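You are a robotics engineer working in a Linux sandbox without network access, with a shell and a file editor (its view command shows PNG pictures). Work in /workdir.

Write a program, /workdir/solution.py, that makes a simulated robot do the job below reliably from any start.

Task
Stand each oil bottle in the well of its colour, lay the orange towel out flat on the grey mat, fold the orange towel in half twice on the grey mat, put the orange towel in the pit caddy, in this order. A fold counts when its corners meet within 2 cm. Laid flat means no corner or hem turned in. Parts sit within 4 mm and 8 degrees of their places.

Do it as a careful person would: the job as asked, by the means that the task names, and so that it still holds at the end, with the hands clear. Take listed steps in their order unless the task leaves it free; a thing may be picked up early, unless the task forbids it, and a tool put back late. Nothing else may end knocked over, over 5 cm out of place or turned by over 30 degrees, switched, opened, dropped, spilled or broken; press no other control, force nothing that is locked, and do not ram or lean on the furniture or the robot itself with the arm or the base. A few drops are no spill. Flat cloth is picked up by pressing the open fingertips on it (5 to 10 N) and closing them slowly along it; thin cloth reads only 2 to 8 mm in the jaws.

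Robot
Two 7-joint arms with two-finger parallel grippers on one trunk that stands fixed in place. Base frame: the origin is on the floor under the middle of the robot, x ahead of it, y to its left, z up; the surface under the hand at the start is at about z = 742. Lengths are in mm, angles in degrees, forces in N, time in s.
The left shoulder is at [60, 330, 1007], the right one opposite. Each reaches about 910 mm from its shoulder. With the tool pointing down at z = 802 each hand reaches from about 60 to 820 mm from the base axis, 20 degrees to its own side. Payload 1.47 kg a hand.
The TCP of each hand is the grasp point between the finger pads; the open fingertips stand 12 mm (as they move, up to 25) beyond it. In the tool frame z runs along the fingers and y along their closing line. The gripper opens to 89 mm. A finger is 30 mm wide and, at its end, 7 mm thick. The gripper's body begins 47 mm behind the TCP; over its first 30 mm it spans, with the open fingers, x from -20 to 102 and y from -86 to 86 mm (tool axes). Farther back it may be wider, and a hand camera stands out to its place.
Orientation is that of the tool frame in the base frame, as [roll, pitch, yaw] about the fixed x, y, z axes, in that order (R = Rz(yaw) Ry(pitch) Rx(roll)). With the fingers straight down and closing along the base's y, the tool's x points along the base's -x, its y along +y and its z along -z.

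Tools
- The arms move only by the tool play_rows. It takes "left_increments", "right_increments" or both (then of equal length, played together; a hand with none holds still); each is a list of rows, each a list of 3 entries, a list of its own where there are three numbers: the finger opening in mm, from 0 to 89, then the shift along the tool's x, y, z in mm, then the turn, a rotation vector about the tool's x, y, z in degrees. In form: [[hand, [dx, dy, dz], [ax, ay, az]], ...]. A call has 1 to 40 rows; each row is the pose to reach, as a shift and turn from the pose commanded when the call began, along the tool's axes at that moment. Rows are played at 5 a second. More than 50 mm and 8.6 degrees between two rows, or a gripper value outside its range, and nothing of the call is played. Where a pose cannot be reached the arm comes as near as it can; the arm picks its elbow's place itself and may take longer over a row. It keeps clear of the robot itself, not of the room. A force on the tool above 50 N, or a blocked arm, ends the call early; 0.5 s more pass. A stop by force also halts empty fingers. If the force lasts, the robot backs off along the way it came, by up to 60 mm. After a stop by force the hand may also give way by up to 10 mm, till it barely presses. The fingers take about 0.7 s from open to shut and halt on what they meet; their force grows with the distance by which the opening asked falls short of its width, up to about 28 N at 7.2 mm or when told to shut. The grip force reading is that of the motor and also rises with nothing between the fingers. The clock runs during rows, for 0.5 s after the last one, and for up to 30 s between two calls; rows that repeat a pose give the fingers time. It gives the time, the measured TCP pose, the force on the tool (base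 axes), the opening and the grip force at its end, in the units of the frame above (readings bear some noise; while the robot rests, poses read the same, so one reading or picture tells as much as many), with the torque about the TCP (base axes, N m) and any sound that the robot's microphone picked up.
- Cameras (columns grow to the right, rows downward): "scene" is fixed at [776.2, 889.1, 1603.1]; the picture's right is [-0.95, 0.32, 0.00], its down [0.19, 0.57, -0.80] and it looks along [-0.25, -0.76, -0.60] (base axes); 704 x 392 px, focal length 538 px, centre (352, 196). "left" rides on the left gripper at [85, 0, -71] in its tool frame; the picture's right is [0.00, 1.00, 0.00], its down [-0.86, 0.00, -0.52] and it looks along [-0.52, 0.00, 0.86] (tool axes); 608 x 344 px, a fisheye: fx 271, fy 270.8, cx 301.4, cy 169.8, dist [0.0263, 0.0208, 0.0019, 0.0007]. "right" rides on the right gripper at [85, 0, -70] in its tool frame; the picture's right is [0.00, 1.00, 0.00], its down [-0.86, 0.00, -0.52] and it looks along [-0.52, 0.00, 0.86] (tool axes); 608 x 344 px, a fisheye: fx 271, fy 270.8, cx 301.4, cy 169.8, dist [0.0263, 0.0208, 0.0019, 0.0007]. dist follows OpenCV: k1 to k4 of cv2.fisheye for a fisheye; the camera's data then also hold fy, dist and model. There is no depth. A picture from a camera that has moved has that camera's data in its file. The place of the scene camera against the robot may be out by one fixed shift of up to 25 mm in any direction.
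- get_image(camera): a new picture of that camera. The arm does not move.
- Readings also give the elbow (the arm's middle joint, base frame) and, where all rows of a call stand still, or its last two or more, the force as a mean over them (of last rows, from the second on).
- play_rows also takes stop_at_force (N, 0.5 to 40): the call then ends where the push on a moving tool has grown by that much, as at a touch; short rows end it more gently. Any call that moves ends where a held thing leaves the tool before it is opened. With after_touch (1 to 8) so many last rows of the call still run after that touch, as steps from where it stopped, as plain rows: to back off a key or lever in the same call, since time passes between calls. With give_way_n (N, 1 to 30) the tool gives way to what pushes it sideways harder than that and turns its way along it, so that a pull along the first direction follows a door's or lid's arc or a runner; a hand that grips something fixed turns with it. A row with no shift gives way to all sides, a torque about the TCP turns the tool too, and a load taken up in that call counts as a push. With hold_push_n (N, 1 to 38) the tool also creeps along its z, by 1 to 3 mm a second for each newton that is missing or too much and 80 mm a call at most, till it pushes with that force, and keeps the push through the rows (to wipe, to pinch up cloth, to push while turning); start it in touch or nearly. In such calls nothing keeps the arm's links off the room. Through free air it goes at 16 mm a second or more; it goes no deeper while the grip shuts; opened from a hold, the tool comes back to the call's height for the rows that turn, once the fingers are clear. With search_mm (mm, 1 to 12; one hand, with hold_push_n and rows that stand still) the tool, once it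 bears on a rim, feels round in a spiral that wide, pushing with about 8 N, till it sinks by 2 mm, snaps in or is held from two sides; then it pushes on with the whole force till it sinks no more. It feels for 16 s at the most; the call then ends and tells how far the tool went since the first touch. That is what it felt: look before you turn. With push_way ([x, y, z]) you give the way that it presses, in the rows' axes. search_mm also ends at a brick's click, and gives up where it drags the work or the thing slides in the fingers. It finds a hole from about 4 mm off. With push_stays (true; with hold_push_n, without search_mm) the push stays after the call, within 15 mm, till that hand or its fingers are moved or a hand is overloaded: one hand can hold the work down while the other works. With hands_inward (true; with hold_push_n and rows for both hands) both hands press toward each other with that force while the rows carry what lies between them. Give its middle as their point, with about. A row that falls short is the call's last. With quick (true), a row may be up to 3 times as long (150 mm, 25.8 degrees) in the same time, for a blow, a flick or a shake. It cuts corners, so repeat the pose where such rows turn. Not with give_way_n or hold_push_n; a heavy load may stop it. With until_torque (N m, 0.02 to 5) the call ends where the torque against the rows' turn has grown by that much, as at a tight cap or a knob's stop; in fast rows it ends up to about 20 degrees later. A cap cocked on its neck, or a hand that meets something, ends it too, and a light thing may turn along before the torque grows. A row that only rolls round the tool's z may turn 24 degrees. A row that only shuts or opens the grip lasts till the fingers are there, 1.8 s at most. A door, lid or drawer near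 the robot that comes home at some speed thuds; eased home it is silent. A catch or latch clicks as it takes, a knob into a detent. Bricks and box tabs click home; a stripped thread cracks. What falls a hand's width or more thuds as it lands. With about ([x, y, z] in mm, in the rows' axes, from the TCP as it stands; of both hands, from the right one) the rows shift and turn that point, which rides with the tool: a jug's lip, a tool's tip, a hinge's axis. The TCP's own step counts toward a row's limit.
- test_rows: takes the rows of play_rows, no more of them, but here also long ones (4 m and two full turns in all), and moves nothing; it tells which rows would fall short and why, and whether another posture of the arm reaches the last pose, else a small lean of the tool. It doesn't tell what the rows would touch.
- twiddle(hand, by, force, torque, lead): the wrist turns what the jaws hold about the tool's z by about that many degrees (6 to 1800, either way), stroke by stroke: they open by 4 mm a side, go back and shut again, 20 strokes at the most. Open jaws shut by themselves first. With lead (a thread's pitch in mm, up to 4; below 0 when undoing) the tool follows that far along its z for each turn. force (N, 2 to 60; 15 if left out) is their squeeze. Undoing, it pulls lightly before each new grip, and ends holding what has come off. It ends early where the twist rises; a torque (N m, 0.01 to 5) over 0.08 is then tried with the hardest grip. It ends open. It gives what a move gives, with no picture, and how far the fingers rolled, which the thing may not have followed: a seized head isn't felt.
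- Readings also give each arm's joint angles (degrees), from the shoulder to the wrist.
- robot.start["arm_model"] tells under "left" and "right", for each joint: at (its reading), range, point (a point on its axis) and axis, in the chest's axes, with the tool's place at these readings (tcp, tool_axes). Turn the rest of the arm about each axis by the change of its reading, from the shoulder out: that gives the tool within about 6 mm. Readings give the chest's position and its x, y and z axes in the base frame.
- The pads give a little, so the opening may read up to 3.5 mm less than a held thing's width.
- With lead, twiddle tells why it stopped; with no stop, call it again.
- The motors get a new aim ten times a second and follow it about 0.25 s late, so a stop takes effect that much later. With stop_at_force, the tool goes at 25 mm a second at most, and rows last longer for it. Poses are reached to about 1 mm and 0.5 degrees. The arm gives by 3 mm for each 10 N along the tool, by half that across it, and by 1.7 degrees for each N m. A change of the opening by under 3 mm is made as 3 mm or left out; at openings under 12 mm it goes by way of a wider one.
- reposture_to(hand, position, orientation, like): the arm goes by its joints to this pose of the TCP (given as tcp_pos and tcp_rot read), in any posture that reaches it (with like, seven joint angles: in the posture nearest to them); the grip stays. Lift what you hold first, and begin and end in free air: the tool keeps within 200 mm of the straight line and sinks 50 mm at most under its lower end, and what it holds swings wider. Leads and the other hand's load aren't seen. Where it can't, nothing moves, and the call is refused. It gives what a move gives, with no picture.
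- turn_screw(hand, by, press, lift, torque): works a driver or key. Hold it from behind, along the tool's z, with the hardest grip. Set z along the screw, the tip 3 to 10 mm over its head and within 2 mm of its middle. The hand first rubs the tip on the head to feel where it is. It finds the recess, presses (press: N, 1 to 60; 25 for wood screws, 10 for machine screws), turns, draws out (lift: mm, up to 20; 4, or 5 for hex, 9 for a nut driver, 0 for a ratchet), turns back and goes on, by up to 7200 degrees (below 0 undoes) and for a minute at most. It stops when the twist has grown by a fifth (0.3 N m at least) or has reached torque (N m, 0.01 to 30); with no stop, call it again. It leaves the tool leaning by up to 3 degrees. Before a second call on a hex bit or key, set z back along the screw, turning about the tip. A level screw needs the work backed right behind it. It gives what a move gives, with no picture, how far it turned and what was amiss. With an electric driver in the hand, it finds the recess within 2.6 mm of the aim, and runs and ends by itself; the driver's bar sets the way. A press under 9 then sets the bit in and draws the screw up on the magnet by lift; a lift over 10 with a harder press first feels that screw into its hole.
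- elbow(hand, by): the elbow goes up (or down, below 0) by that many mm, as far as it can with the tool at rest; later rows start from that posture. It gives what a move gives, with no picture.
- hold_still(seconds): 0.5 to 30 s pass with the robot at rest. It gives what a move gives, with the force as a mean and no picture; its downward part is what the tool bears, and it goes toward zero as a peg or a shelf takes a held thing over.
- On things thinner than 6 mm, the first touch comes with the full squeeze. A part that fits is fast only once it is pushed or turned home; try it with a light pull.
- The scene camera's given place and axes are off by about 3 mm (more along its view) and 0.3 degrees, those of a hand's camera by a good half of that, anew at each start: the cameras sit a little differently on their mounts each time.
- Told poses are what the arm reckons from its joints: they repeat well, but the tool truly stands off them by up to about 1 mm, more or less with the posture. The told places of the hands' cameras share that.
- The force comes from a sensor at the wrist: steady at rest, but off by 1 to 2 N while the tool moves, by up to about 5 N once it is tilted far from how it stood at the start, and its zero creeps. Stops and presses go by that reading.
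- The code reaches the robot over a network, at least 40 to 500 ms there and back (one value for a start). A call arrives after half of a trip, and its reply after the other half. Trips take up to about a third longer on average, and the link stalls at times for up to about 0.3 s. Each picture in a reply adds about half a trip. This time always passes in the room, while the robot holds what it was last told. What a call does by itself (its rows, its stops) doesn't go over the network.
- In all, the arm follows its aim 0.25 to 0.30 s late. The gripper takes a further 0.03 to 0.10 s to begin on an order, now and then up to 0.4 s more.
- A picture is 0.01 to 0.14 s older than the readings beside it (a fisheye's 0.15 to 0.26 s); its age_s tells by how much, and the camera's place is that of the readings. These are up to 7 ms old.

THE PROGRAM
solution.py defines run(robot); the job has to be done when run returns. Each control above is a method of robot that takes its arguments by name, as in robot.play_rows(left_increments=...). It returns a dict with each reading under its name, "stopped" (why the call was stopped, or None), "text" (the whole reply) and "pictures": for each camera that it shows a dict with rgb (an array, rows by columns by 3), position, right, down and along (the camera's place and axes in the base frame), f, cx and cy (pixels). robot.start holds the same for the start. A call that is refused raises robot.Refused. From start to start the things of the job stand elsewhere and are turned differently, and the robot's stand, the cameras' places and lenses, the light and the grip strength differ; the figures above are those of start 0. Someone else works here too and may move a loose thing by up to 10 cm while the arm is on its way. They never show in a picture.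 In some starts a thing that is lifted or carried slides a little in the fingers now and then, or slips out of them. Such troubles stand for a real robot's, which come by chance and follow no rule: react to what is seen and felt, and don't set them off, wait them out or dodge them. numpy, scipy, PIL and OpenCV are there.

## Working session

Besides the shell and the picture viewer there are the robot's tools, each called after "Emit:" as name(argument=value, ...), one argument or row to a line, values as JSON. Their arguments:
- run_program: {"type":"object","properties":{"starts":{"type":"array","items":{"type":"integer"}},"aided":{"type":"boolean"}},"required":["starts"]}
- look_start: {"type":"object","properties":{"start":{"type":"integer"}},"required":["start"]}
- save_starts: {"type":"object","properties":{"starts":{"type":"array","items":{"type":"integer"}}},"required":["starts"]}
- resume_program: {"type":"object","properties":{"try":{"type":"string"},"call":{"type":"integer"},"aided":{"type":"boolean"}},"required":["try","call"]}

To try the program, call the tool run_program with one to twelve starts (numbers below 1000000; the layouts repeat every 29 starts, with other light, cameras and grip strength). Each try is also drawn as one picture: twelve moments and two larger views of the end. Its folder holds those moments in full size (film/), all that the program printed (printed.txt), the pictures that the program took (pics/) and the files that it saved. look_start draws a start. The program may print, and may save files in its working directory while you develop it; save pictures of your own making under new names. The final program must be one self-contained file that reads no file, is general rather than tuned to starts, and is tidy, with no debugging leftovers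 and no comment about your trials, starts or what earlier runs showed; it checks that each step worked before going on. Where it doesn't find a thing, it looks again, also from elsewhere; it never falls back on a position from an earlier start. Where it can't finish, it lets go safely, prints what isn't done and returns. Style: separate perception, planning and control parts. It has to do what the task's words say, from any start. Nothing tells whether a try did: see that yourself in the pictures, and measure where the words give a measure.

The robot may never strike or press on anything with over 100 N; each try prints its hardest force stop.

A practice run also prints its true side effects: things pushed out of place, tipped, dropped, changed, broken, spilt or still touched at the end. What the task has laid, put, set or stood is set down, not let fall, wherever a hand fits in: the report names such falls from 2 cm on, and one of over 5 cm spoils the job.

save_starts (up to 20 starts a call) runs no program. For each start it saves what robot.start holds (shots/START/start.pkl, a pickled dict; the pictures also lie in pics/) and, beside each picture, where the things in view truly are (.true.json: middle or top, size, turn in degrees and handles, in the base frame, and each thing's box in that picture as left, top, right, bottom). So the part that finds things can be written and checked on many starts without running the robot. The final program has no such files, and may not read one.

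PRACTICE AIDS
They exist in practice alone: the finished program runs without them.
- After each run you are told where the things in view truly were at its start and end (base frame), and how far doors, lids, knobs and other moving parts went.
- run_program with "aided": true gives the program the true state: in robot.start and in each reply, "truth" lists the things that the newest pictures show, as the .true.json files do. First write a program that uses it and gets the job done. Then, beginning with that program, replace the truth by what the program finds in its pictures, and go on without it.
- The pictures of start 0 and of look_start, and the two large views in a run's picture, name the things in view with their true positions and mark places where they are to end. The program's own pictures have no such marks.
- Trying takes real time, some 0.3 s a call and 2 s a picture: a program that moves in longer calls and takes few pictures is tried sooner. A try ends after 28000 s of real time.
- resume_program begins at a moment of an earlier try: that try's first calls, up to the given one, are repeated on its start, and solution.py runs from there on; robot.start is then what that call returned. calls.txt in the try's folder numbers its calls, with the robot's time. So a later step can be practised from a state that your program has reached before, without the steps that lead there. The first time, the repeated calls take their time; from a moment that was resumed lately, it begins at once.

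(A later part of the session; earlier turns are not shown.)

View /workdir/pics/m.png

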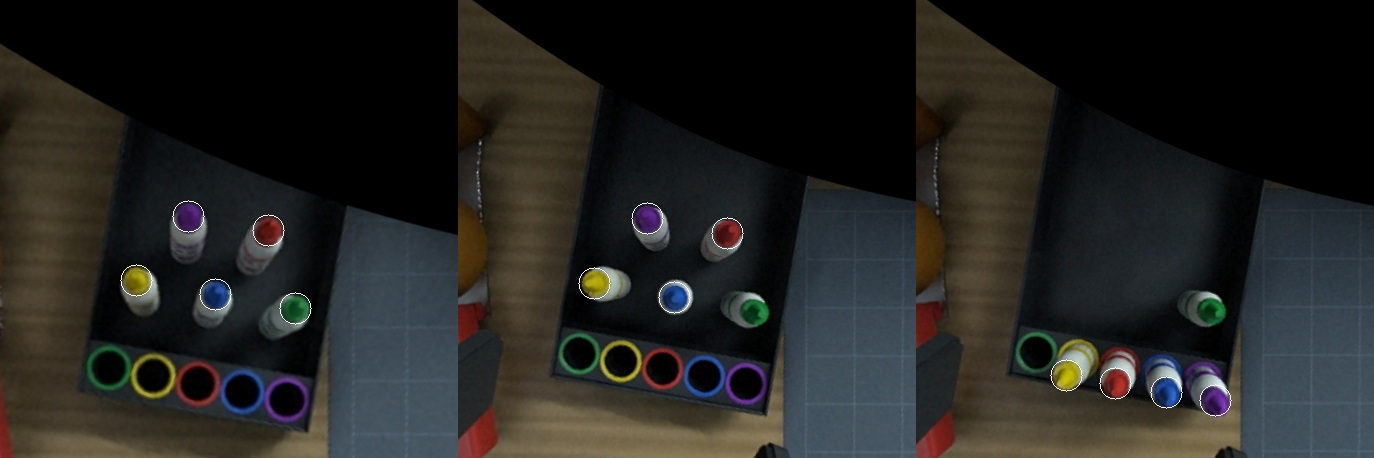

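```bash
cd /workdir; ls; ls src dev | head -100; wc -l src/*.py; cat build.sh
```

```text
build.sh
dev
geo.py
last.sh
mont.py
pics
runs
shots
solution.py
src
src_bak1
start0
summ.py
top.py
dev:
an1.py
cap.py
chk_b.py
chk_f.py
chk_l.py
chk_p.py
chk_s.py
chk_t.py
ctl0.py
ctl1.py
data.py
dry.py
e1.py
e10.py
e11.py
e12.py
e13.py
e14.py
e15.py
e16.py
e17.py
e2.py
e20.py
e21.py
e3.py
e30.py
e31.py
e32.py
e33.py
e34.py
e35.py
e36.py
e4.py
e40.py
e41.py
e42.py
e43.py
e45.py
e46.py
e48.py
e5.py
e50.py
e51.py
e52.py
e53.py
e55.py
e56.py
e6.py
e7.py
e8.py
e9.py
elb.py
ends.py
film.py
heaps.py
hook.py
lastn.py
lay.py
p.py
pk.py
pl.py
room.py
rooms.py
seq.py
show.py
sq.py
sw.py
tab.py
tint.py
tips.py
vp.py
wide.py
x_common.py
zoom.py

src:
a_base.py
b_see.py
b_see2.py
c_plan.py
c_plan2.py
c_plan3.py
d_ctl.py
e_bottles.py
e_towel.py
  130 src/a_base.py
  254 src/b_see.py
  194 src/b_see2.py
  122 src/c_plan.py
  293 src/c_plan2.py
  107 src/c_plan3.py
  110 src/d_ctl.py
  178 src/e_bottles.py
  233 src/e_towel.py
 1621 total
cd /workdir; cat src/a_base.py src/b*.py src/c*.py src/d*.py src/e*.py "$@" > solution.py; python3 -m pyflakes solution.py 2>/dev/null | head; python3 -c "import ast;ast.parse(open('solution.py').read())"
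```

```bash
cd /workdir; cat src/a_base.py src/b_see.py
```

```text
"""Stands the oil bottles in their wells, spreads and folds the towel, and puts it in the caddy.

The file has five parts: geometry, perception, planning, control and the steps of the job.
Lengths are in mm, angles in degrees, forces in N; places are in the robot's base frame.
"""
from collections import namedtuple
from contextlib import suppress
from itertools import combinations, permutations, product

import cv2
import numpy as np
from scipy.spatial.transform import Rotation

# The robot
HANDS = ("left", "right")
SHOULDER = {"left": np.array([60.0, 330.0, 1007.0]), "right": np.array([60.0, -330.0, 1007.0])}
WRIST_TO_TCP = 247.0
WRIST_OFFSET = 76.0
FULL_STRETCH = 640.0            # shoulder to wrist, with the elbow not quite straight
EASY_STRETCH = 625.0
ELBOW_ROOM = 300.0              # a wrist nearer to its shoulder drives the elbow back
CAMERA_IN_TOOL = np.array([85.0, 0.0, -71.0])
CLEAR_VIEW = 21.0               # from the tool's z to the middle of what the fingers leave free
TIP = 25.0                      # how far the nearly shut fingertips stand beyond the TCP
OPEN = 89.0

# The things
TABLE = 742.0
HUES = {"red": 4.0, "yellow": 54.0, "green": 135.0, "blue": 218.0, "purple": 279.0}
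RIM = 776.5                     # height of the rings on the wells
WELL_PITCH = 35.5
WELLS_TO_TRAY = 135.0           # from the row of wells to the middle of the tray
CADDY_SIZE = (274.0, 184.0)
WELLS_TO_MIDDLE = 115.0
FLOOR = 744.5                   # floor of the tray and of the wells
BOTTLE_RADIUS = 13.0
BOTTLE_HEIGHT = 95.0
CAP_HEIGHT = 78.0               # middle of the cap over the bottle's foot
GRIP_HEIGHT = 66.0              # TCP over the foot of a held bottle
FOOT_HIDDEN = 1.3               # the foot's rounded edge looks this much farther off than it is
MAT_SIZE = np.array([494.0, 474.0])
TOWEL_LENGTH, TOWEL_WIDTH = 372.0, 257.0
CARRY = 1135.0                  # height of fingertips that carry the hanging towel
FRONT = 45.0                    # how far behind the mat's front edge the towel is laid
WIDE_HOLD = 285.0               # hands farther apart than this don't hold a short hem
DIAGONAL_HOLD = 348.0           # nor, beyond this, a long one
RIGHT_LIMIT = -260.0            # other things lie to the right of this, from the mat's middle
MARGIN = 3.0                    # the towel's outline looks this much larger than it is
PACKET = np.array([194.0, 136.0])       # the towel, folded twice
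TRAIL_SLANT = 30.0
TRAIL_SKEW = 25.0


# ======================================================================================
# Geometry
# ======================================================================================

Pose = namedtuple("Pose", "pos yaw lean grip")
Pose.__doc__ = """A pose of a hand: the tool points down with its camera toward the heading
`yaw`; then the fingers swing out along the level vector `lean`, by its length in degrees."""


def pose_at(xy, z, yaw, grip, lean=(0.0, 0.0)):
    return Pose(np.array([xy[0], xy[1], z], float), float(yaw), np.array(lean, float), float(grip))


def norm(v):
    return float(np.linalg.norm(v))


def unit(v):
    return np.asarray(v, float) / max(norm(v), 1e-9)


def wrap(angle):
    return (angle + 180.0) % 360.0 - 180.0


def heading(v):
    return float(np.degrees(np.arctan2(v[1], v[0])))


def way(angle):
    return np.array([np.cos(np.radians(angle)), np.sin(np.radians(angle))])


def left_of(v):
    return np.array([-v[1], v[0]])


def swing(lean):
    return Rotation.from_rotvec([lean[1], -lean[0], 0.0], degrees=True)


def rotation(pose):
    return swing(pose.lean) * Rotation.from_euler("xyz", [180.0, 0.0, pose.yaw], degrees=True)


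def pose_from(position, turn, grip):
    axis = turn.apply([0.0, 0.0, 1.0])
    lean = unit(axis[:2]) * np.degrees(np.arctan2(norm(axis[:2]), -axis[2]))
    yaw = heading((swing(lean).inv() * turn).apply([1.0, 0.0, 0.0]))
    return Pose(np.array(position, float), yaw, lean, grip)


def fingertip(pose):
    return pose.pos + rotation(pose).apply([0.0, 0.0, TIP])


def by_fingertip(pose):
    """The pose that has its fingertips where the given one has its TCP."""
    return pose._replace(pos=2 * pose.pos - fingertip(pose))


def shifted(pose, xy=(0.0, 0.0), z=0.0):
    return pose._replace(pos=pose.pos + [xy[0], xy[1], z])


def project(picture, points):
    """Pixels (column, row) at which a hand camera shows points of the base frame."""
    d = np.asarray(points, float) - picture["position"]
    x, y, z = d @ picture["right"], d @ picture["down"], d @ picture["along"]
    r = np.maximum(np.hypot(x, y), 1e-9)
    angle = np.arctan2(r, z)
    k, a2 = picture["dist"], angle * angle
    scale = angle * (1 + a2 * (k[0] + a2 * (k[1] + a2 * (k[2] + a2 * k[3])))) / r
    return np.stack([picture["cx"] + picture["f"] * x * scale,
                     picture["cy"] + picture["fy"] * y * scale], -1)


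# ======================================================================================
# Perception
# ======================================================================================

def gripper_mask(picture, tool):
    """Pixels that the hand's own fingers and body may cover."""
    half = tool.grip / 2
    reach = TIP - 13.0 * (tool.grip / OPEN) ** 3
    boxes = [((-22, 24), (-70, 70), (-75, -50))]
    for side in (-1, 1):
        boxes.append(((-17, 17), (side * (half - 3), side * (half + 12)), (-25, reach + 3)))
        boxes.append(((-17, 19), (side * (half - 3), side * (half + 24)), (-50, reach - 32)))
    mask = np.zeros(picture["rgb"].shape[:2], np.uint8)
    for xs, ys, zs in boxes:
        points = [(x, y, z) for x in xs for y in np.linspace(*ys, 5) for z in zs]
        pixels = project(picture, tool.pos + rotation(tool).apply(points))
        cv2.fillConvexPoly(mask, cv2.convexHull(np.int32(np.clip(pixels, -2000, 2000))), 1)
    return mask


def sample(picture, points):
    """Colours (0 to 1) at a grid of points, and where the camera really sees them."""
    pixels = project(picture, points).astype(np.float32)
    columns, rows = pixels[..., 0], pixels[..., 1]
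    rgb = cv2.remap(picture["rgb"], columns, rows, cv2.INTER_LINEAR).astype(np.float32) / 255
    seen = cv2.remap(1 - picture["covered"], columns, rows, cv2.INTER_NEAREST) > 0
    seen &= np.hypot(columns - picture["cx"], rows - picture["cy"]) < 1.13 * picture["f"]
    return rgb, seen


class Plan:
    """A picture laid out on a level plane; rows run along x and columns along y."""

    def __init__(self, picture, middle, half, z, step):
        self.step, self.z = step, z
        half = np.broadcast_to(half, 2)
        self.origin = np.asarray(middle, float)[:2] - half
        x, y = np.meshgrid(*[o + np.arange(0, 2 * h + step / 2, step)
                             for o, h in zip(self.origin, half)], indexing="ij")
        self.xy = np.dstack([x, y])
        self.rgb, self.seen = sample(picture, np.dstack([x, y, np.full_like(x, z)]))
        self.hue, self.saturation, self.value = cv2.split(cv2.cvtColor(self.rgb, cv2.COLOR_RGB2HSV))

    def place(self, row, column):
        return self.origin + self.step * np.array([row, column], float)

    def at(self, layer, xy):
        """Values of a layer at places; 0 off the plan."""
        index = (np.asarray(xy, float).reshape(1, -1, 2) - self.origin) / self.step
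        index = index.astype(np.float32)
        values = cv2.remap(np.float32(layer), index[..., 1], index[..., 0], cv2.INTER_LINEAR)
        return values.reshape(np.shape(xy)[:-1])

    def disc(self, radius):
        size = 2 * int(round(radius / self.step)) + 1
        return cv2.getStructuringElement(cv2.MORPH_ELLIPSE, (size, size))

    def coloured(self, colour):
        least = 0.55 if colour == "yellow" else 0.38
        width = 11.0 if colour in ("red", "yellow") else 22.0
        return ((np.abs(wrap(self.hue - HUES[colour])) < width) & (self.saturation > least)
                & (self.value > 0.12) & self.seen)


def circle(radius, count=24):
    return radius * np.array([way(a) for a in np.arange(count) * 360.0 / count])


# -------------------------------------------------------------------- bottles and caddy

Ring = namedtuple("Ring", "xy colour")


def band_kernel(step, inner, outer, facing=0.0, span=180.0):
    """Averages over a ring, or over its arc within `span` of a heading."""
    size = int(np.ceil(outer / step)) + 1
    x, y = np.mgrid[-size:size + 1, -size:size + 1] * step
    r = np.hypot(x, y)
    kernel = np.clip((outer - r) / step + 0.5, 0, 1) * np.clip((r - inner) / step + 0.5, 0, 1)
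    kernel *= np.abs(wrap(np.degrees(np.arctan2(y, x)) - facing)) <= span
    return np.float32(kernel / kernel.sum())


def fit_circle(plan, layer, near, slack, high, low, facing=0.0, span=180.0):
    """The centre round which a layer is high between one pair of radii and low between another,
    and by how much."""
    fit = (cv2.filter2D(layer, -1, band_kernel(plan.step, *high, facing, span))
           - cv2.filter2D(layer, -1, band_kernel(plan.step, *low, facing, span)))
    fit[np.linalg.norm(plan.xy - near, axis=2) > slack] = -1.0
    weight = np.maximum(fit - 0.93 * fit.max(), 0)
    if not weight.any():
        return near, 0.0
    return (plan.xy * weight[..., None]).sum((0, 1)) / weight.sum(), float(fit.max())


def centre_ring(picture, xy):
    """The exact middle of a bright ring round a dark hole that lies near xy."""
    plan = Plan(picture, xy, 24.0, RIM, 0.4)
    value = np.minimum(plan.value, np.percentile(plan.at(plan.value, xy + circle(15.3)), 60))
    return fit_circle(plan, value, xy, 5.0, (14.0, 16.6), (10.0, 12.6))[0]


def miss_of_foot(picture, foot, well, colour):
    """How far a held bottle, just over its well, has to move to line up with it.

    Its foot and the ring are measured in one picture, so the camera's own errors cancel.
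    """
    facing = heading(picture["position"][:2] - well)
    plan = Plan(picture, foot, 30.0, foot[2], 0.3)
    white = plan.rgb.min(2)
    white = np.minimum(white / max(np.median(plan.at(white, foot[:2] + circle(5.0))), 0.05), 0.8)
    foot, edge = fit_circle(plan, white, foot[:2], 10.0, (11.5, 13.0), (13.0, 14.5), facing, 75.0)
    plan = Plan(picture, well, 28.0, RIM, 0.3)
    paint = np.float32(plan.saturation * plan.value * (np.abs(wrap(plan.hue - HUES[colour])) < 25))
    ring, clear = fit_circle(plan, paint, well, 6.0, (15.2, 17.0), (17.0, 18.8), facing, 70.0)
    if edge < 0.15:
        return None
    dbg('   foot',r1(foot),'ring',r1(ring-well),round(edge,2),round(clear,2))
    return (ring if clear > 0.03 else well) - foot + FOOT_HIDDEN * way(facing + 180.0)


def find_rings(picture, middle, half):
    """Empty wells. A ring that glare has bleached comes without a colour."""
    plan = Plan(picture, middle, half, RIM, 1.25)
    shade = np.log(plan.value + 0.04)
    arcs = np.sort([cv2.filter2D(shade, -1, band_kernel(plan.step, 14.0, 16.6, facing, 22.5))
                    for facing in range(0, 360, 45)], axis=0)
    contrast = arcs[:3].mean(0) - cv2.filter2D(shade, -1, band_kernel(plan.step, -1.0, 11.5))
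    contrast *= cv2.erode(np.uint8(plan.seen), plan.disc(12.0))
    peaks = (contrast > 0.6) & (contrast == cv2.dilate(contrast, plan.disc(14.0)))
    masks = {colour: plan.coloured(colour) for colour in HUES}
    rings = []
    for xy in plan.xy[peaks][np.argsort(-contrast[peaks])][:12]:
        xy = centre_ring(picture, xy)
        share = {c: plan.at(mask, xy + circle(15.3)).mean() for c, mask in masks.items()}
        colour = max(share, key=share.get)
        rings.append(Ring(xy, colour if share[colour] > 0.35 else None))
    return rings


def find_standing(picture, middle, half):
    """Places of upright bottles by colour: a coloured cap on a white shoulder."""
    plan = Plan(picture, middle, half, FLOOR + CAP_HEIGHT, 0.8)
    found = {}
    for colour in HUES:
        mask = cv2.morphologyEx(np.uint8(plan.coloured(colour)), cv2.MORPH_CLOSE, plan.disc(1.0))
        mask = cv2.morphologyEx(mask, cv2.MORPH_OPEN, plan.disc(5.5))
        count, labels, stats, _ = cv2.connectedComponentsWithStats(mask)
        palest = 0.33
        for label in range(1, count):
            if not 170 < stats[label, cv2.CC_STAT_AREA] * plan.step ** 2 < 480:
                continue
            depth = cv2.distanceTransform(np.uint8(labels == label), cv2.DIST_L2, 5)
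            depth = cv2.GaussianBlur(depth, (0, 0), 1.5)
            xy = plan.xy[depth > 0.85 * depth.max()].mean(0)
            facing = heading(picture["position"][:2] - xy)
            shoulder = [[*(xy + 12.0 * way(facing + a)), FLOOR + z]
                        for a in (-40, -20, 0, 20, 40) for z in (58.0, 63.0)]
            rgb, _ = sample(picture, np.array([shoulder]))
            tint = np.median(1 - rgb.min(2) / (rgb.max(2) + 1e-3))
            bright = np.median(rgb.max(2)) > 0.5 * plan.at(plan.value, xy + circle(5.0, 8)).mean()
            if tint < palest and bright and plan.at(plan.seen, xy + circle(11.0)).mean() > 0.8:
                palest, found[colour] = tint, xy
    return found


class Caddy(namedtuple("Caddy", "middle row side order")):
    """`middle` is the middle well, `row` the direction in which the wells follow `order`,
    and `side` says whether the tray lies to the left (1) or right (-1) of that direction."""

    @property
    def inward(self):
        return self.side * left_of(self.row)

    @property
    def tray(self):
        return self.middle + WELLS_TO_TRAY * self.inward

    def well(self, colour):
        return self.middle + (self.order.index(colour) - 2) * WELL_PITCH * self.row

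    def outline(self, margin=0.0):
        centre = self.middle + WELLS_TO_MIDDLE * self.inward
        long, short = np.array(CADDY_SIZE) / 2 + margin
        return np.array([centre + a * long * self.inward + b * short * self.row
                         for a, b in ((-1, -1), (-1, 1), (1, 1), (1, -1))])

    def distance(self, xy):
        """How far a place lies outside the caddy; below 0 inside it."""
        return -cv2.pointPolygonTest(np.float32(self.outline()), (float(xy[0]), float(xy[1])), True)


def fit_row(places, indices):
    """Middle and direction of the row of wells through places with known numbers."""
    places, along = np.array(places), (np.array(indices) - 2.0) * WELL_PITCH
    row = unit((along - along.mean()) @ (places - places.mean(0)))
    return places.mean(0) - along.mean() * row, row


def find_row(rings):
    """Five rings in a row at the wells' pitch, in their order."""
    for first, last in combinations(rings, 2):
        if abs(norm(last.xy - first.xy) - 4 * WELL_PITCH) < 7:
            wanted = np.linspace(first.xy, last.xy, 5)
            row = [min(rings, key=lambda ring: norm(ring.xy - xy)) for xy in wanted]
            if all(norm(ring.xy - xy) < 3.5 for ring, xy in zip(row, wanted)):
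                return row
    return None


def read_caddy(picture, row):
    """The caddy from its five empty wells; None if their colours can't be told."""
    named = [ring.colour for ring in row if ring.colour]
    if len(set(named)) < max(4, len(named)):
        return None
    spare = [colour for colour in HUES if colour not in named]
    order = tuple(ring.colour or spare[0] for ring in row)
    middle, direction = fit_row([ring.xy for ring in row], range(5))
    plan = Plan(picture, middle, 280.0, RIM - 10, 2.0)

    def wall_brightness(caddy):
        corners = caddy.outline(-3.0)
        walls = np.concatenate([np.linspace(corners[a], corners[b], 30)[6:]
                                for a, b in ((0, 3), (1, 2))])
        seen = plan.at(plan.seen, walls) > 0.9
        return np.median(plan.at(plan.value, walls)[seen]) if seen.sum() > 8 else 1.0

    return min((Caddy(middle, direction, side, order) for side in (1, -1)), key=wall_brightness)


def refit_caddy(caddy, rings, bottles):
    """A known caddy's new place, from its empty wells and the bottles in the others."""
    marks = [(ring.xy, ring.colour) for ring in rings] + [(xy, c) for c, xy in bottles.items()]
    named = [(xy, caddy.order.index(colour)) for xy, colour in marks if colour]
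    trials = [caddy]
    for (a, i), (b, j) in combinations(named, 2):
        if i != j and abs(norm(a - b) - abs(i - j) * WELL_PITCH) < 5:
            middle, row = fit_row([a, b], [i, j])
            trials.append(caddy._replace(middle=middle, row=row))
    best = []
    for trial in trials:
        hits = {}
        for xy, colour in marks:
            for index, name in enumerate(caddy.order):
                if colour in (name, None) and norm(xy - trial.well(name)) < 5:
                    hits.setdefault(index, xy)
        if len(hits) > len(best):
            best = hits
    if len(best) < 3:
        return None
    middle, row = fit_row(list(best.values()), list(best))
    return caddy._replace(middle=middle, row=row)
```

```bash
cd /workdir; cat src/b_see2.py src/c_plan.py
```

```text
# ------------------------------------------------------------------------ mat and towel

class Mat(namedtuple("Mat", "middle out")):
    """`out` runs along the mat's sides, away from the robot."""

    @property
    def left(self):
        return left_of(self.out)

    def place(self, depth, side):
        """The place `depth` behind the mat's front edge and `side` to the left of its middle."""
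        return self.middle + (depth - MAT_SIZE[0] / 2) * self.out + side * self.left

    def depth(self, xy):
        return (xy - self.middle) @ self.out + MAT_SIZE[0] / 2

    def side(self, xy):
        return (xy - self.middle) @ self.left

    def margin(self, points):
        """How far the outermost of some points lies inside the mat."""
        offsets = np.abs((np.asarray(points) - self.middle) @ np.transpose([self.out, self.left]))
        return float((MAT_SIZE / 2 - offsets).min())


def find_mat(picture, middle):
    """The rectangle of the mat's size that is grey inside its edge and wood outside it."""
    plan = Plan(picture, middle, 600.0, TABLE, 3.0)
    red, _, blue = cv2.split(plan.rgb)
    warmth = np.clip(((red - blue) / (red + blue + 0.02) - 0.06) / 0.06, -1, 1) * plan.seen
    grid = np.dstack(np.mgrid[-122:123, -122:123] * plan.step)
    best, mat = 0.3, None
    for angle in range(-44, 45, 2):
        axes = np.transpose([way(angle), way(angle + 90)])
        beyond = (np.abs(grid @ axes) - MAT_SIZE / 2).max(2)
        outside, inside = (beyond > 0) & (beyond < 15), (beyond < 0) & (beyond > -15)
        kernel = np.float32(outside / outside.sum() - inside / inside.sum()) / 2
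        fit = cv2.filter2D(np.float32(warmth), -1, kernel, borderType=cv2.BORDER_CONSTANT)
        if fit.max() > best:
            best = fit.max()
            mat = Mat(plan.place(*np.unravel_index(fit.argmax(), fit.shape)), way(angle))
    return mat


Tip = namedtuple("Tip", "xy inward angle to_stripe index")
Edge = namedtuple("Edge", "length bulge stripe_off stripe_slant")
Edge.__doc__ = """A piece of the outline: how far it strays from its chord, how far from its middle
the stripe runs into it, and by how many degrees the stripe is out of square there."""


class Box(namedtuple("Box", "middle out depth width")):
    def place(self, depth, side):
        """The place so far behind the middle and to the left of it."""
        return self.middle + depth * self.out + side * left_of(self.out)

    @property
    def corners(self):
        return np.array([self.place(a * self.depth / 2, b * self.width / 2)
                         for a, b in ((-1, 1), (-1, -1), (1, -1), (1, 1))])


def fit_line(points):
    """A point on the line through points, and its direction."""
    return points.mean(0), np.linalg.svd(points - points.mean(0), full_matrices=False)[2][0]


def crossing(a, b):
    return a[0] + a[1] * (left_of(b[1]) @ (b[0] - a[0])) / (left_of(b[1]) @ a[1])


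class Cloth:
    """The towel's outline, counterclockwise with a point every PITCH mm."""

    PITCH = 2.0

    def __init__(self, plan, mask, white):
        contour = max(cv2.findContours(mask, cv2.RETR_EXTERNAL, cv2.CHAIN_APPROX_NONE)[0], key=len)
        points = plan.origin + plan.step * contour[:, 0, ::-1]
        points = np.mean([np.roll(points, k, 0) for k in range(-2, 3)], axis=0)
        if cv2.contourArea(np.float32(points), True) < 0:
            points = points[::-1]
        run = np.cumsum(np.linalg.norm(points - np.roll(points, 1, 0), axis=1))
        marks = np.arange(run[0], run[-1], self.PITCH)
        self.outline = np.transpose([np.interp(marks, run, column) for column in points.T])
        self.area = cv2.contourArea(np.float32(self.outline))
        self.spread = self.area / (TOWEL_LENGTH * TOWEL_WIDTH)
        self.middle = plan.xy[mask > 0].mean(0)
        tangent = np.roll(self.outline, -3, 0) - np.roll(self.outline, 3, 0)
        normal = tangent[:, ::-1] * [-1, 1] / np.linalg.norm(tangent, axis=1)[:, None].clip(1e-6)
        self.stripe = plan.xy[cv2.erode(np.uint8(white), plan.disc(3.0)) > 0]
        self.whole = plan.at(plan.seen, self.outline - 5.0 * normal).min() > 0.5

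    def run(self, first, last):
        """Indices of the outline from one index to another."""
        count = len(self.outline)
        return (first + np.arange((last - first) % count + 1)) % count

    def tips(self):
        """The corners of the outline, in their order along it."""
        ahead = np.roll(self.outline, -11, 0) - self.outline
        behind = np.roll(self.outline, 11, 0) - self.outline
        angles = np.degrees(np.arctan2(behind[:, 1], behind[:, 0])
                            - np.arctan2(ahead[:, 1], ahead[:, 0])) % 360
        least = np.min([np.roll(angles, k) for k in range(-9, 10)], axis=0)
        return [Tip(self.outline[i], unit(unit(ahead[i]) + unit(behind[i])), angles[i],
                    np.linalg.norm(self.stripe - self.outline[i], axis=1).min(initial=200.0), i)
                for i in np.flatnonzero((angles == least) & (angles < 145))]

    def edge(self, first, second):
        """Describes the outline between two tips, taken the shorter way round."""
        points = self.outline[min(self.run(first.index, second.index),
                                  self.run(second.index, first.index), key=len)]
        along, length = unit(second.xy - first.xy), norm(second.xy - first.xy)
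        bulge = np.abs((points - first.xy) @ left_of(along)).max()
        gaps = np.linalg.norm(self.stripe[:, None] - points[::3], axis=2).min(1, initial=99.0)
        if not (gaps < 8.0).any():
            return Edge(length, bulge, None, None)
        end = np.median(self.stripe[gaps < 8.0], axis=0)
        near = self.stripe[np.linalg.norm(self.stripe - end, axis=1) < 70.0]
        slant = np.degrees(np.arcsin(min(abs(unit(near.mean(0) - end) @ along), 1.0)))
        return Edge(length, bulge, (end - first.xy) @ along - length / 2, slant)

    def lengthwise(self, a, b):
        """How nearly (0 to 1) the stripe runs along the line between two places; 0 if it hardly shows."""
        if len(self.stripe) < 300:
            return 0.0
        middle, along = fit_line(self.stripe)
        spreads = ((self.stripe - middle) @ np.transpose([along, left_of(along)])).std(0)
        return float(along @ unit(a - b)) ** 2 if spreads[0] > max(30.0, 2.2 * spreads[1]) else 0.0

    def is_flat(self):
        """Whether the outline has the towel's full size and four square corners."""
        box = self.box(way(0.0))
        tips = np.array([tip.xy for tip in self.tips() if tip.angle < 120.0] or [self.middle])
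        gaps = np.linalg.norm(tips[:, None] - box.corners, axis=2).min(0)
        return (self.spread > 0.965 and gaps.max() < 24.0 and max(box.depth, box.width) > TOWEL_LENGTH
                and min(box.depth, box.width) > TOWEL_WIDTH - 7.0)

    def corners(self, box):
        """Where the lines along the four sides meet: near left, near right, far right, far left."""
        ends, lines = box.corners, []
        for start, end in zip(ends, np.roll(ends, -1, 0)):
            along, across = ((self.outline - start) @ axis for axis in (unit(end - start), left_of(unit(end - start))))
            lines.append(fit_line(self.outline[(np.abs(along / norm(end - start) - 0.5) < 0.36) & (np.abs(across) < 40.0)]))
        return np.array([crossing(lines[k - 1], lines[k]) for k in range(4)])

    def stack(self, out):
        """The packet's outermost point toward its far left corner, and the direction of its long sides."""
        box = self.box(out)
        near_left, _, far_right, far_left = self.corners(box)
        out = unit(unit(far_left - near_left) + left_of(unit(far_right - far_left)) + box.out)
        outward = way(heading(out) + 45.0)
        corner = far_left - 5.0 * left_of(out)
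        return corner + (((self.outline - corner) @ outward).max() - MARGIN) * outward, out

    def reach(self, xy, direction):
        """How far the outline lies from a place inside it."""
        along, beside = ((self.outline - xy) @ axis for axis in (direction, left_of(direction)))
        return float(np.median(along[(along > 0.0) & (np.abs(beside) < 20.0)]))

    def box(self, out):
        """The least rectangle round the outline; its `out` is the side nearest to that given."""
        angle = cv2.minAreaRect(np.float32(self.outline))[2]
        out = max((way(angle + 90 * k) for k in range(4)), key=lambda side: side @ out)
        axes = np.array([out, left_of(out)])
        low, high = np.percentile(self.outline @ axes.T, [2, 98], axis=0)
        return Box((low + high) / 2 @ axes, out, *(high - low))


def find_towel(picture, middle, z=TABLE + 4.0):
    """The largest orange patch, with the white stripe that runs through it."""
    plan = Plan(picture, middle, 480.0, z, 1.25)
    red, green, _ = cv2.split(plan.rgb)
    tint = cv2.GaussianBlur((red - green) / (red + green + 0.04), (0, 0), 0.8)
    vivid = (tint > 0.175) & (plan.saturation > 0.55) & plan.seen
    core = np.uint8(vivid & (np.abs(plan.hue - 23.0) < 9.0))
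    core = cv2.morphologyEx(core, cv2.MORPH_OPEN, plan.disc(4.0))
    count, labels = cv2.connectedComponents(cv2.dilate(core, plan.disc(22.0)))
    areas = np.bincount(labels[core > 0], minlength=count) * plan.step ** 2
    reds = np.bincount(labels[vivid & (np.abs(wrap(plan.hue)) < 8.0)], minlength=count)
    areas[reds * plan.step ** 2 > 0.15 * areas] = 0.0        # the tape gun's roll has a red hub
    if areas.max() < 9000.0:
        return None
    near = labels == areas.argmax()
    core = near & (core > 0)
    orange = near & (tint > 0.62 * np.median(tint[core])) & (plan.hue > 8.0) & (plan.hue < 40.0)
    orange = cv2.morphologyEx(np.uint8(orange & plan.seen), cv2.MORPH_OPEN, plan.disc(2.5))
    between = cv2.morphologyEx(orange, cv2.MORPH_CLOSE, plan.disc(45.0)) > 0
    level = cv2.blur(green * core, (91, 91)) / cv2.blur(np.float32(core), (91, 91)).clip(1e-3)
    white = between & (plan.saturation < 0.3) & (green > 1.25 * level)
    mask = cv2.morphologyEx(orange | np.uint8(white), cv2.MORPH_CLOSE, plan.disc(4.0))
    return Cloth(plan, mask, white)


# ======================================================================================
# Planning
# ======================================================================================

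def bearing(hand, xy):
    """Heading from a hand's shoulder to a place."""
    return heading(np.asarray(xy)[:2] - SHOULDER[hand][:2])


def roll(hand, pose):
    """About the angle of the wrist's last joint; 0 with the camera away from the shoulder."""
    return wrap(pose.yaw - bearing(hand, pose.pos))


def wrist_of(hand, pose):
    """The way from the shoulder to the wrist, and the tool's z."""
    axis = rotation(pose).apply([0.0, 0.0, 1.0])
    return pose.pos - WRIST_TO_TCP * axis - SHOULDER[hand], axis


def stretch(hand, pose):
    """How far the arm has to reach for a pose."""
    wrist, axis = wrist_of(hand, pose)
    return float(np.hypot(wrist @ axis, norm(np.cross(wrist, axis)) - WRIST_OFFSET))


def strain(hand, pose):
    """By how much the wrist is too far from the shoulder or too near to it."""
    return max(stretch(hand, pose) - EASY_STRETCH, ELBOW_ROOM - norm(wrist_of(hand, pose)[0][:2]), 0.0)


def easiest(hand, poses):
    """The first of some poses that doesn't strain the arm, or else the one that does so least."""
    strained = []
    for pose in poses:
        if not strain(hand, pose):
            return pose
        strained.append(pose)
    return min(strained, key=lambda pose: strain(hand, pose))


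def within_reach(hand, pose):
    """Brings the fingertips to a pose's place, swung out or in just as far as the arm needs."""
    outward = way(bearing(hand, pose.pos))
    return easiest(hand, (by_fingertip(pose._replace(lean=pose.lean + extra * outward))
                          for extra in sorted(range(-36, 61, 3), key=abs)))


def drawn_in(hand, pose, limit=FULL_STRETCH):
    """The pose, moved toward the shoulder just as far as the arm needs."""
    inward = -way(bearing(hand, pose.pos))
    while stretch(hand, pose) > limit:
        pose = shifted(pose, 3.0 * inward)
    return pose


def view_pose(hand, xy, height, yaw=None):
    """Puts the hand's camera over a place on the table, or as nearly over it as it gets."""
    outward = bearing(hand, xy)
    yaw = outward if yaw is None else yaw

    def tilted(extra):
        pose = pose_at(xy, TABLE, yaw, OPEN, CLEAR_VIEW * way(yaw) + extra * way(outward))
        ray = rotation(pose).apply([*way(CLEAR_VIEW) @ [[0.0, 0.0, 1.0], [-1.0, 0.0, 0.0]]])
        return pose._replace(pos=pose.pos + ray * height / ray[2] - rotation(pose).apply(CAMERA_IN_TOOL))

    return drawn_in(hand, easiest(hand, map(tilted, sorted(range(-20, 50, 2), key=abs))), EASY_STRETCH)


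def rest_pose(hand):
    return pose_at((520.0, 400.0) if hand == "left" else (400.0, -450.0), 1080.0, 0.0, OPEN)


def blend(hand, a, b, share):
    """The pose part of the way from a to b; the wrist never rolls through its far side."""
    turn = roll(hand, b) - roll(hand, a) + wrap(bearing(hand, b.pos) - bearing(hand, a.pos))
    return Pose(a.pos + (b.pos - a.pos) * share, a.yaw + turn * share,
                a.lean + (b.lean - a.lean) * share, a.grip + (b.grip - a.grip) * share)


def rows_needed(hand, a, b, step):
    turn = blend(hand, a, b, 1.0).yaw - a.yaw
    slant = np.radians(max(norm(a.lean), norm(b.lean)))
    angle = np.hypot(turn, norm(b.lean - a.lean)) * (1 + 0.35 * slant)
    return int(np.ceil(max(norm(b.pos - a.pos) / step, angle / 7.8, 1.0)))


# ------------------------------------------------------------------------------ bottles

BottleGrasp = namedtuple("BottleGrasp", "hand pitch pick_yaw place_yaw")
OVER_BOTTLES = BOTTLE_HEIGHT + 8.0      # lift that takes a held bottle over the others


def bottle_pose(grasp, xy, yaw, lift, grip):
    """The pose that holds an upright bottle `lift` above the caddy's floor."""
    z = FLOOR + GRIP_HEIGHT + lift + 0.1 * grasp.pitch
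    return pose_at(xy, z, yaw, grip, grasp.pitch * way(yaw))


def plan_bottle(caddy, bottle, colour, hands=HANDS):
    """The most upright way to carry a bottle to its well.

    At the well the fingers have to close across the row, to pass the bottles beside it.
    """
    well, best = caddy.well(colour), None
    for hand in hands:
        for pitch in range(0, 46, 5):
            for skew in (0, -10, 10, -20, 20):
                for turn in (0.0, 180.0):
                    yaw = heading(caddy.row) + turn + skew
                    wrist = abs(wrap(yaw - bearing(hand, well)))
                    grasp = BottleGrasp(hand, pitch, bearing(hand, bottle) if pitch else yaw, yaw)
                    need = max(stretch(hand, bottle_pose(grasp, xy, y, OVER_BOTTLES, 0))
                               for xy, y in ((bottle, grasp.pick_yaw), (well, yaw)))
                    cost = (pitch + 0.7 * abs(skew) + 0.05 * wrist + 0.5 * max(wrist - 110, 0)
                            + 0.2 * max(need - EASY_STRETCH, 0) + 5 * max(need - FULL_STRETCH, 0)
                            + (12 if hand == "right" else 0))
                    if best is None or cost < best[0]:
                        best = cost, grasp
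    return best[1]
```

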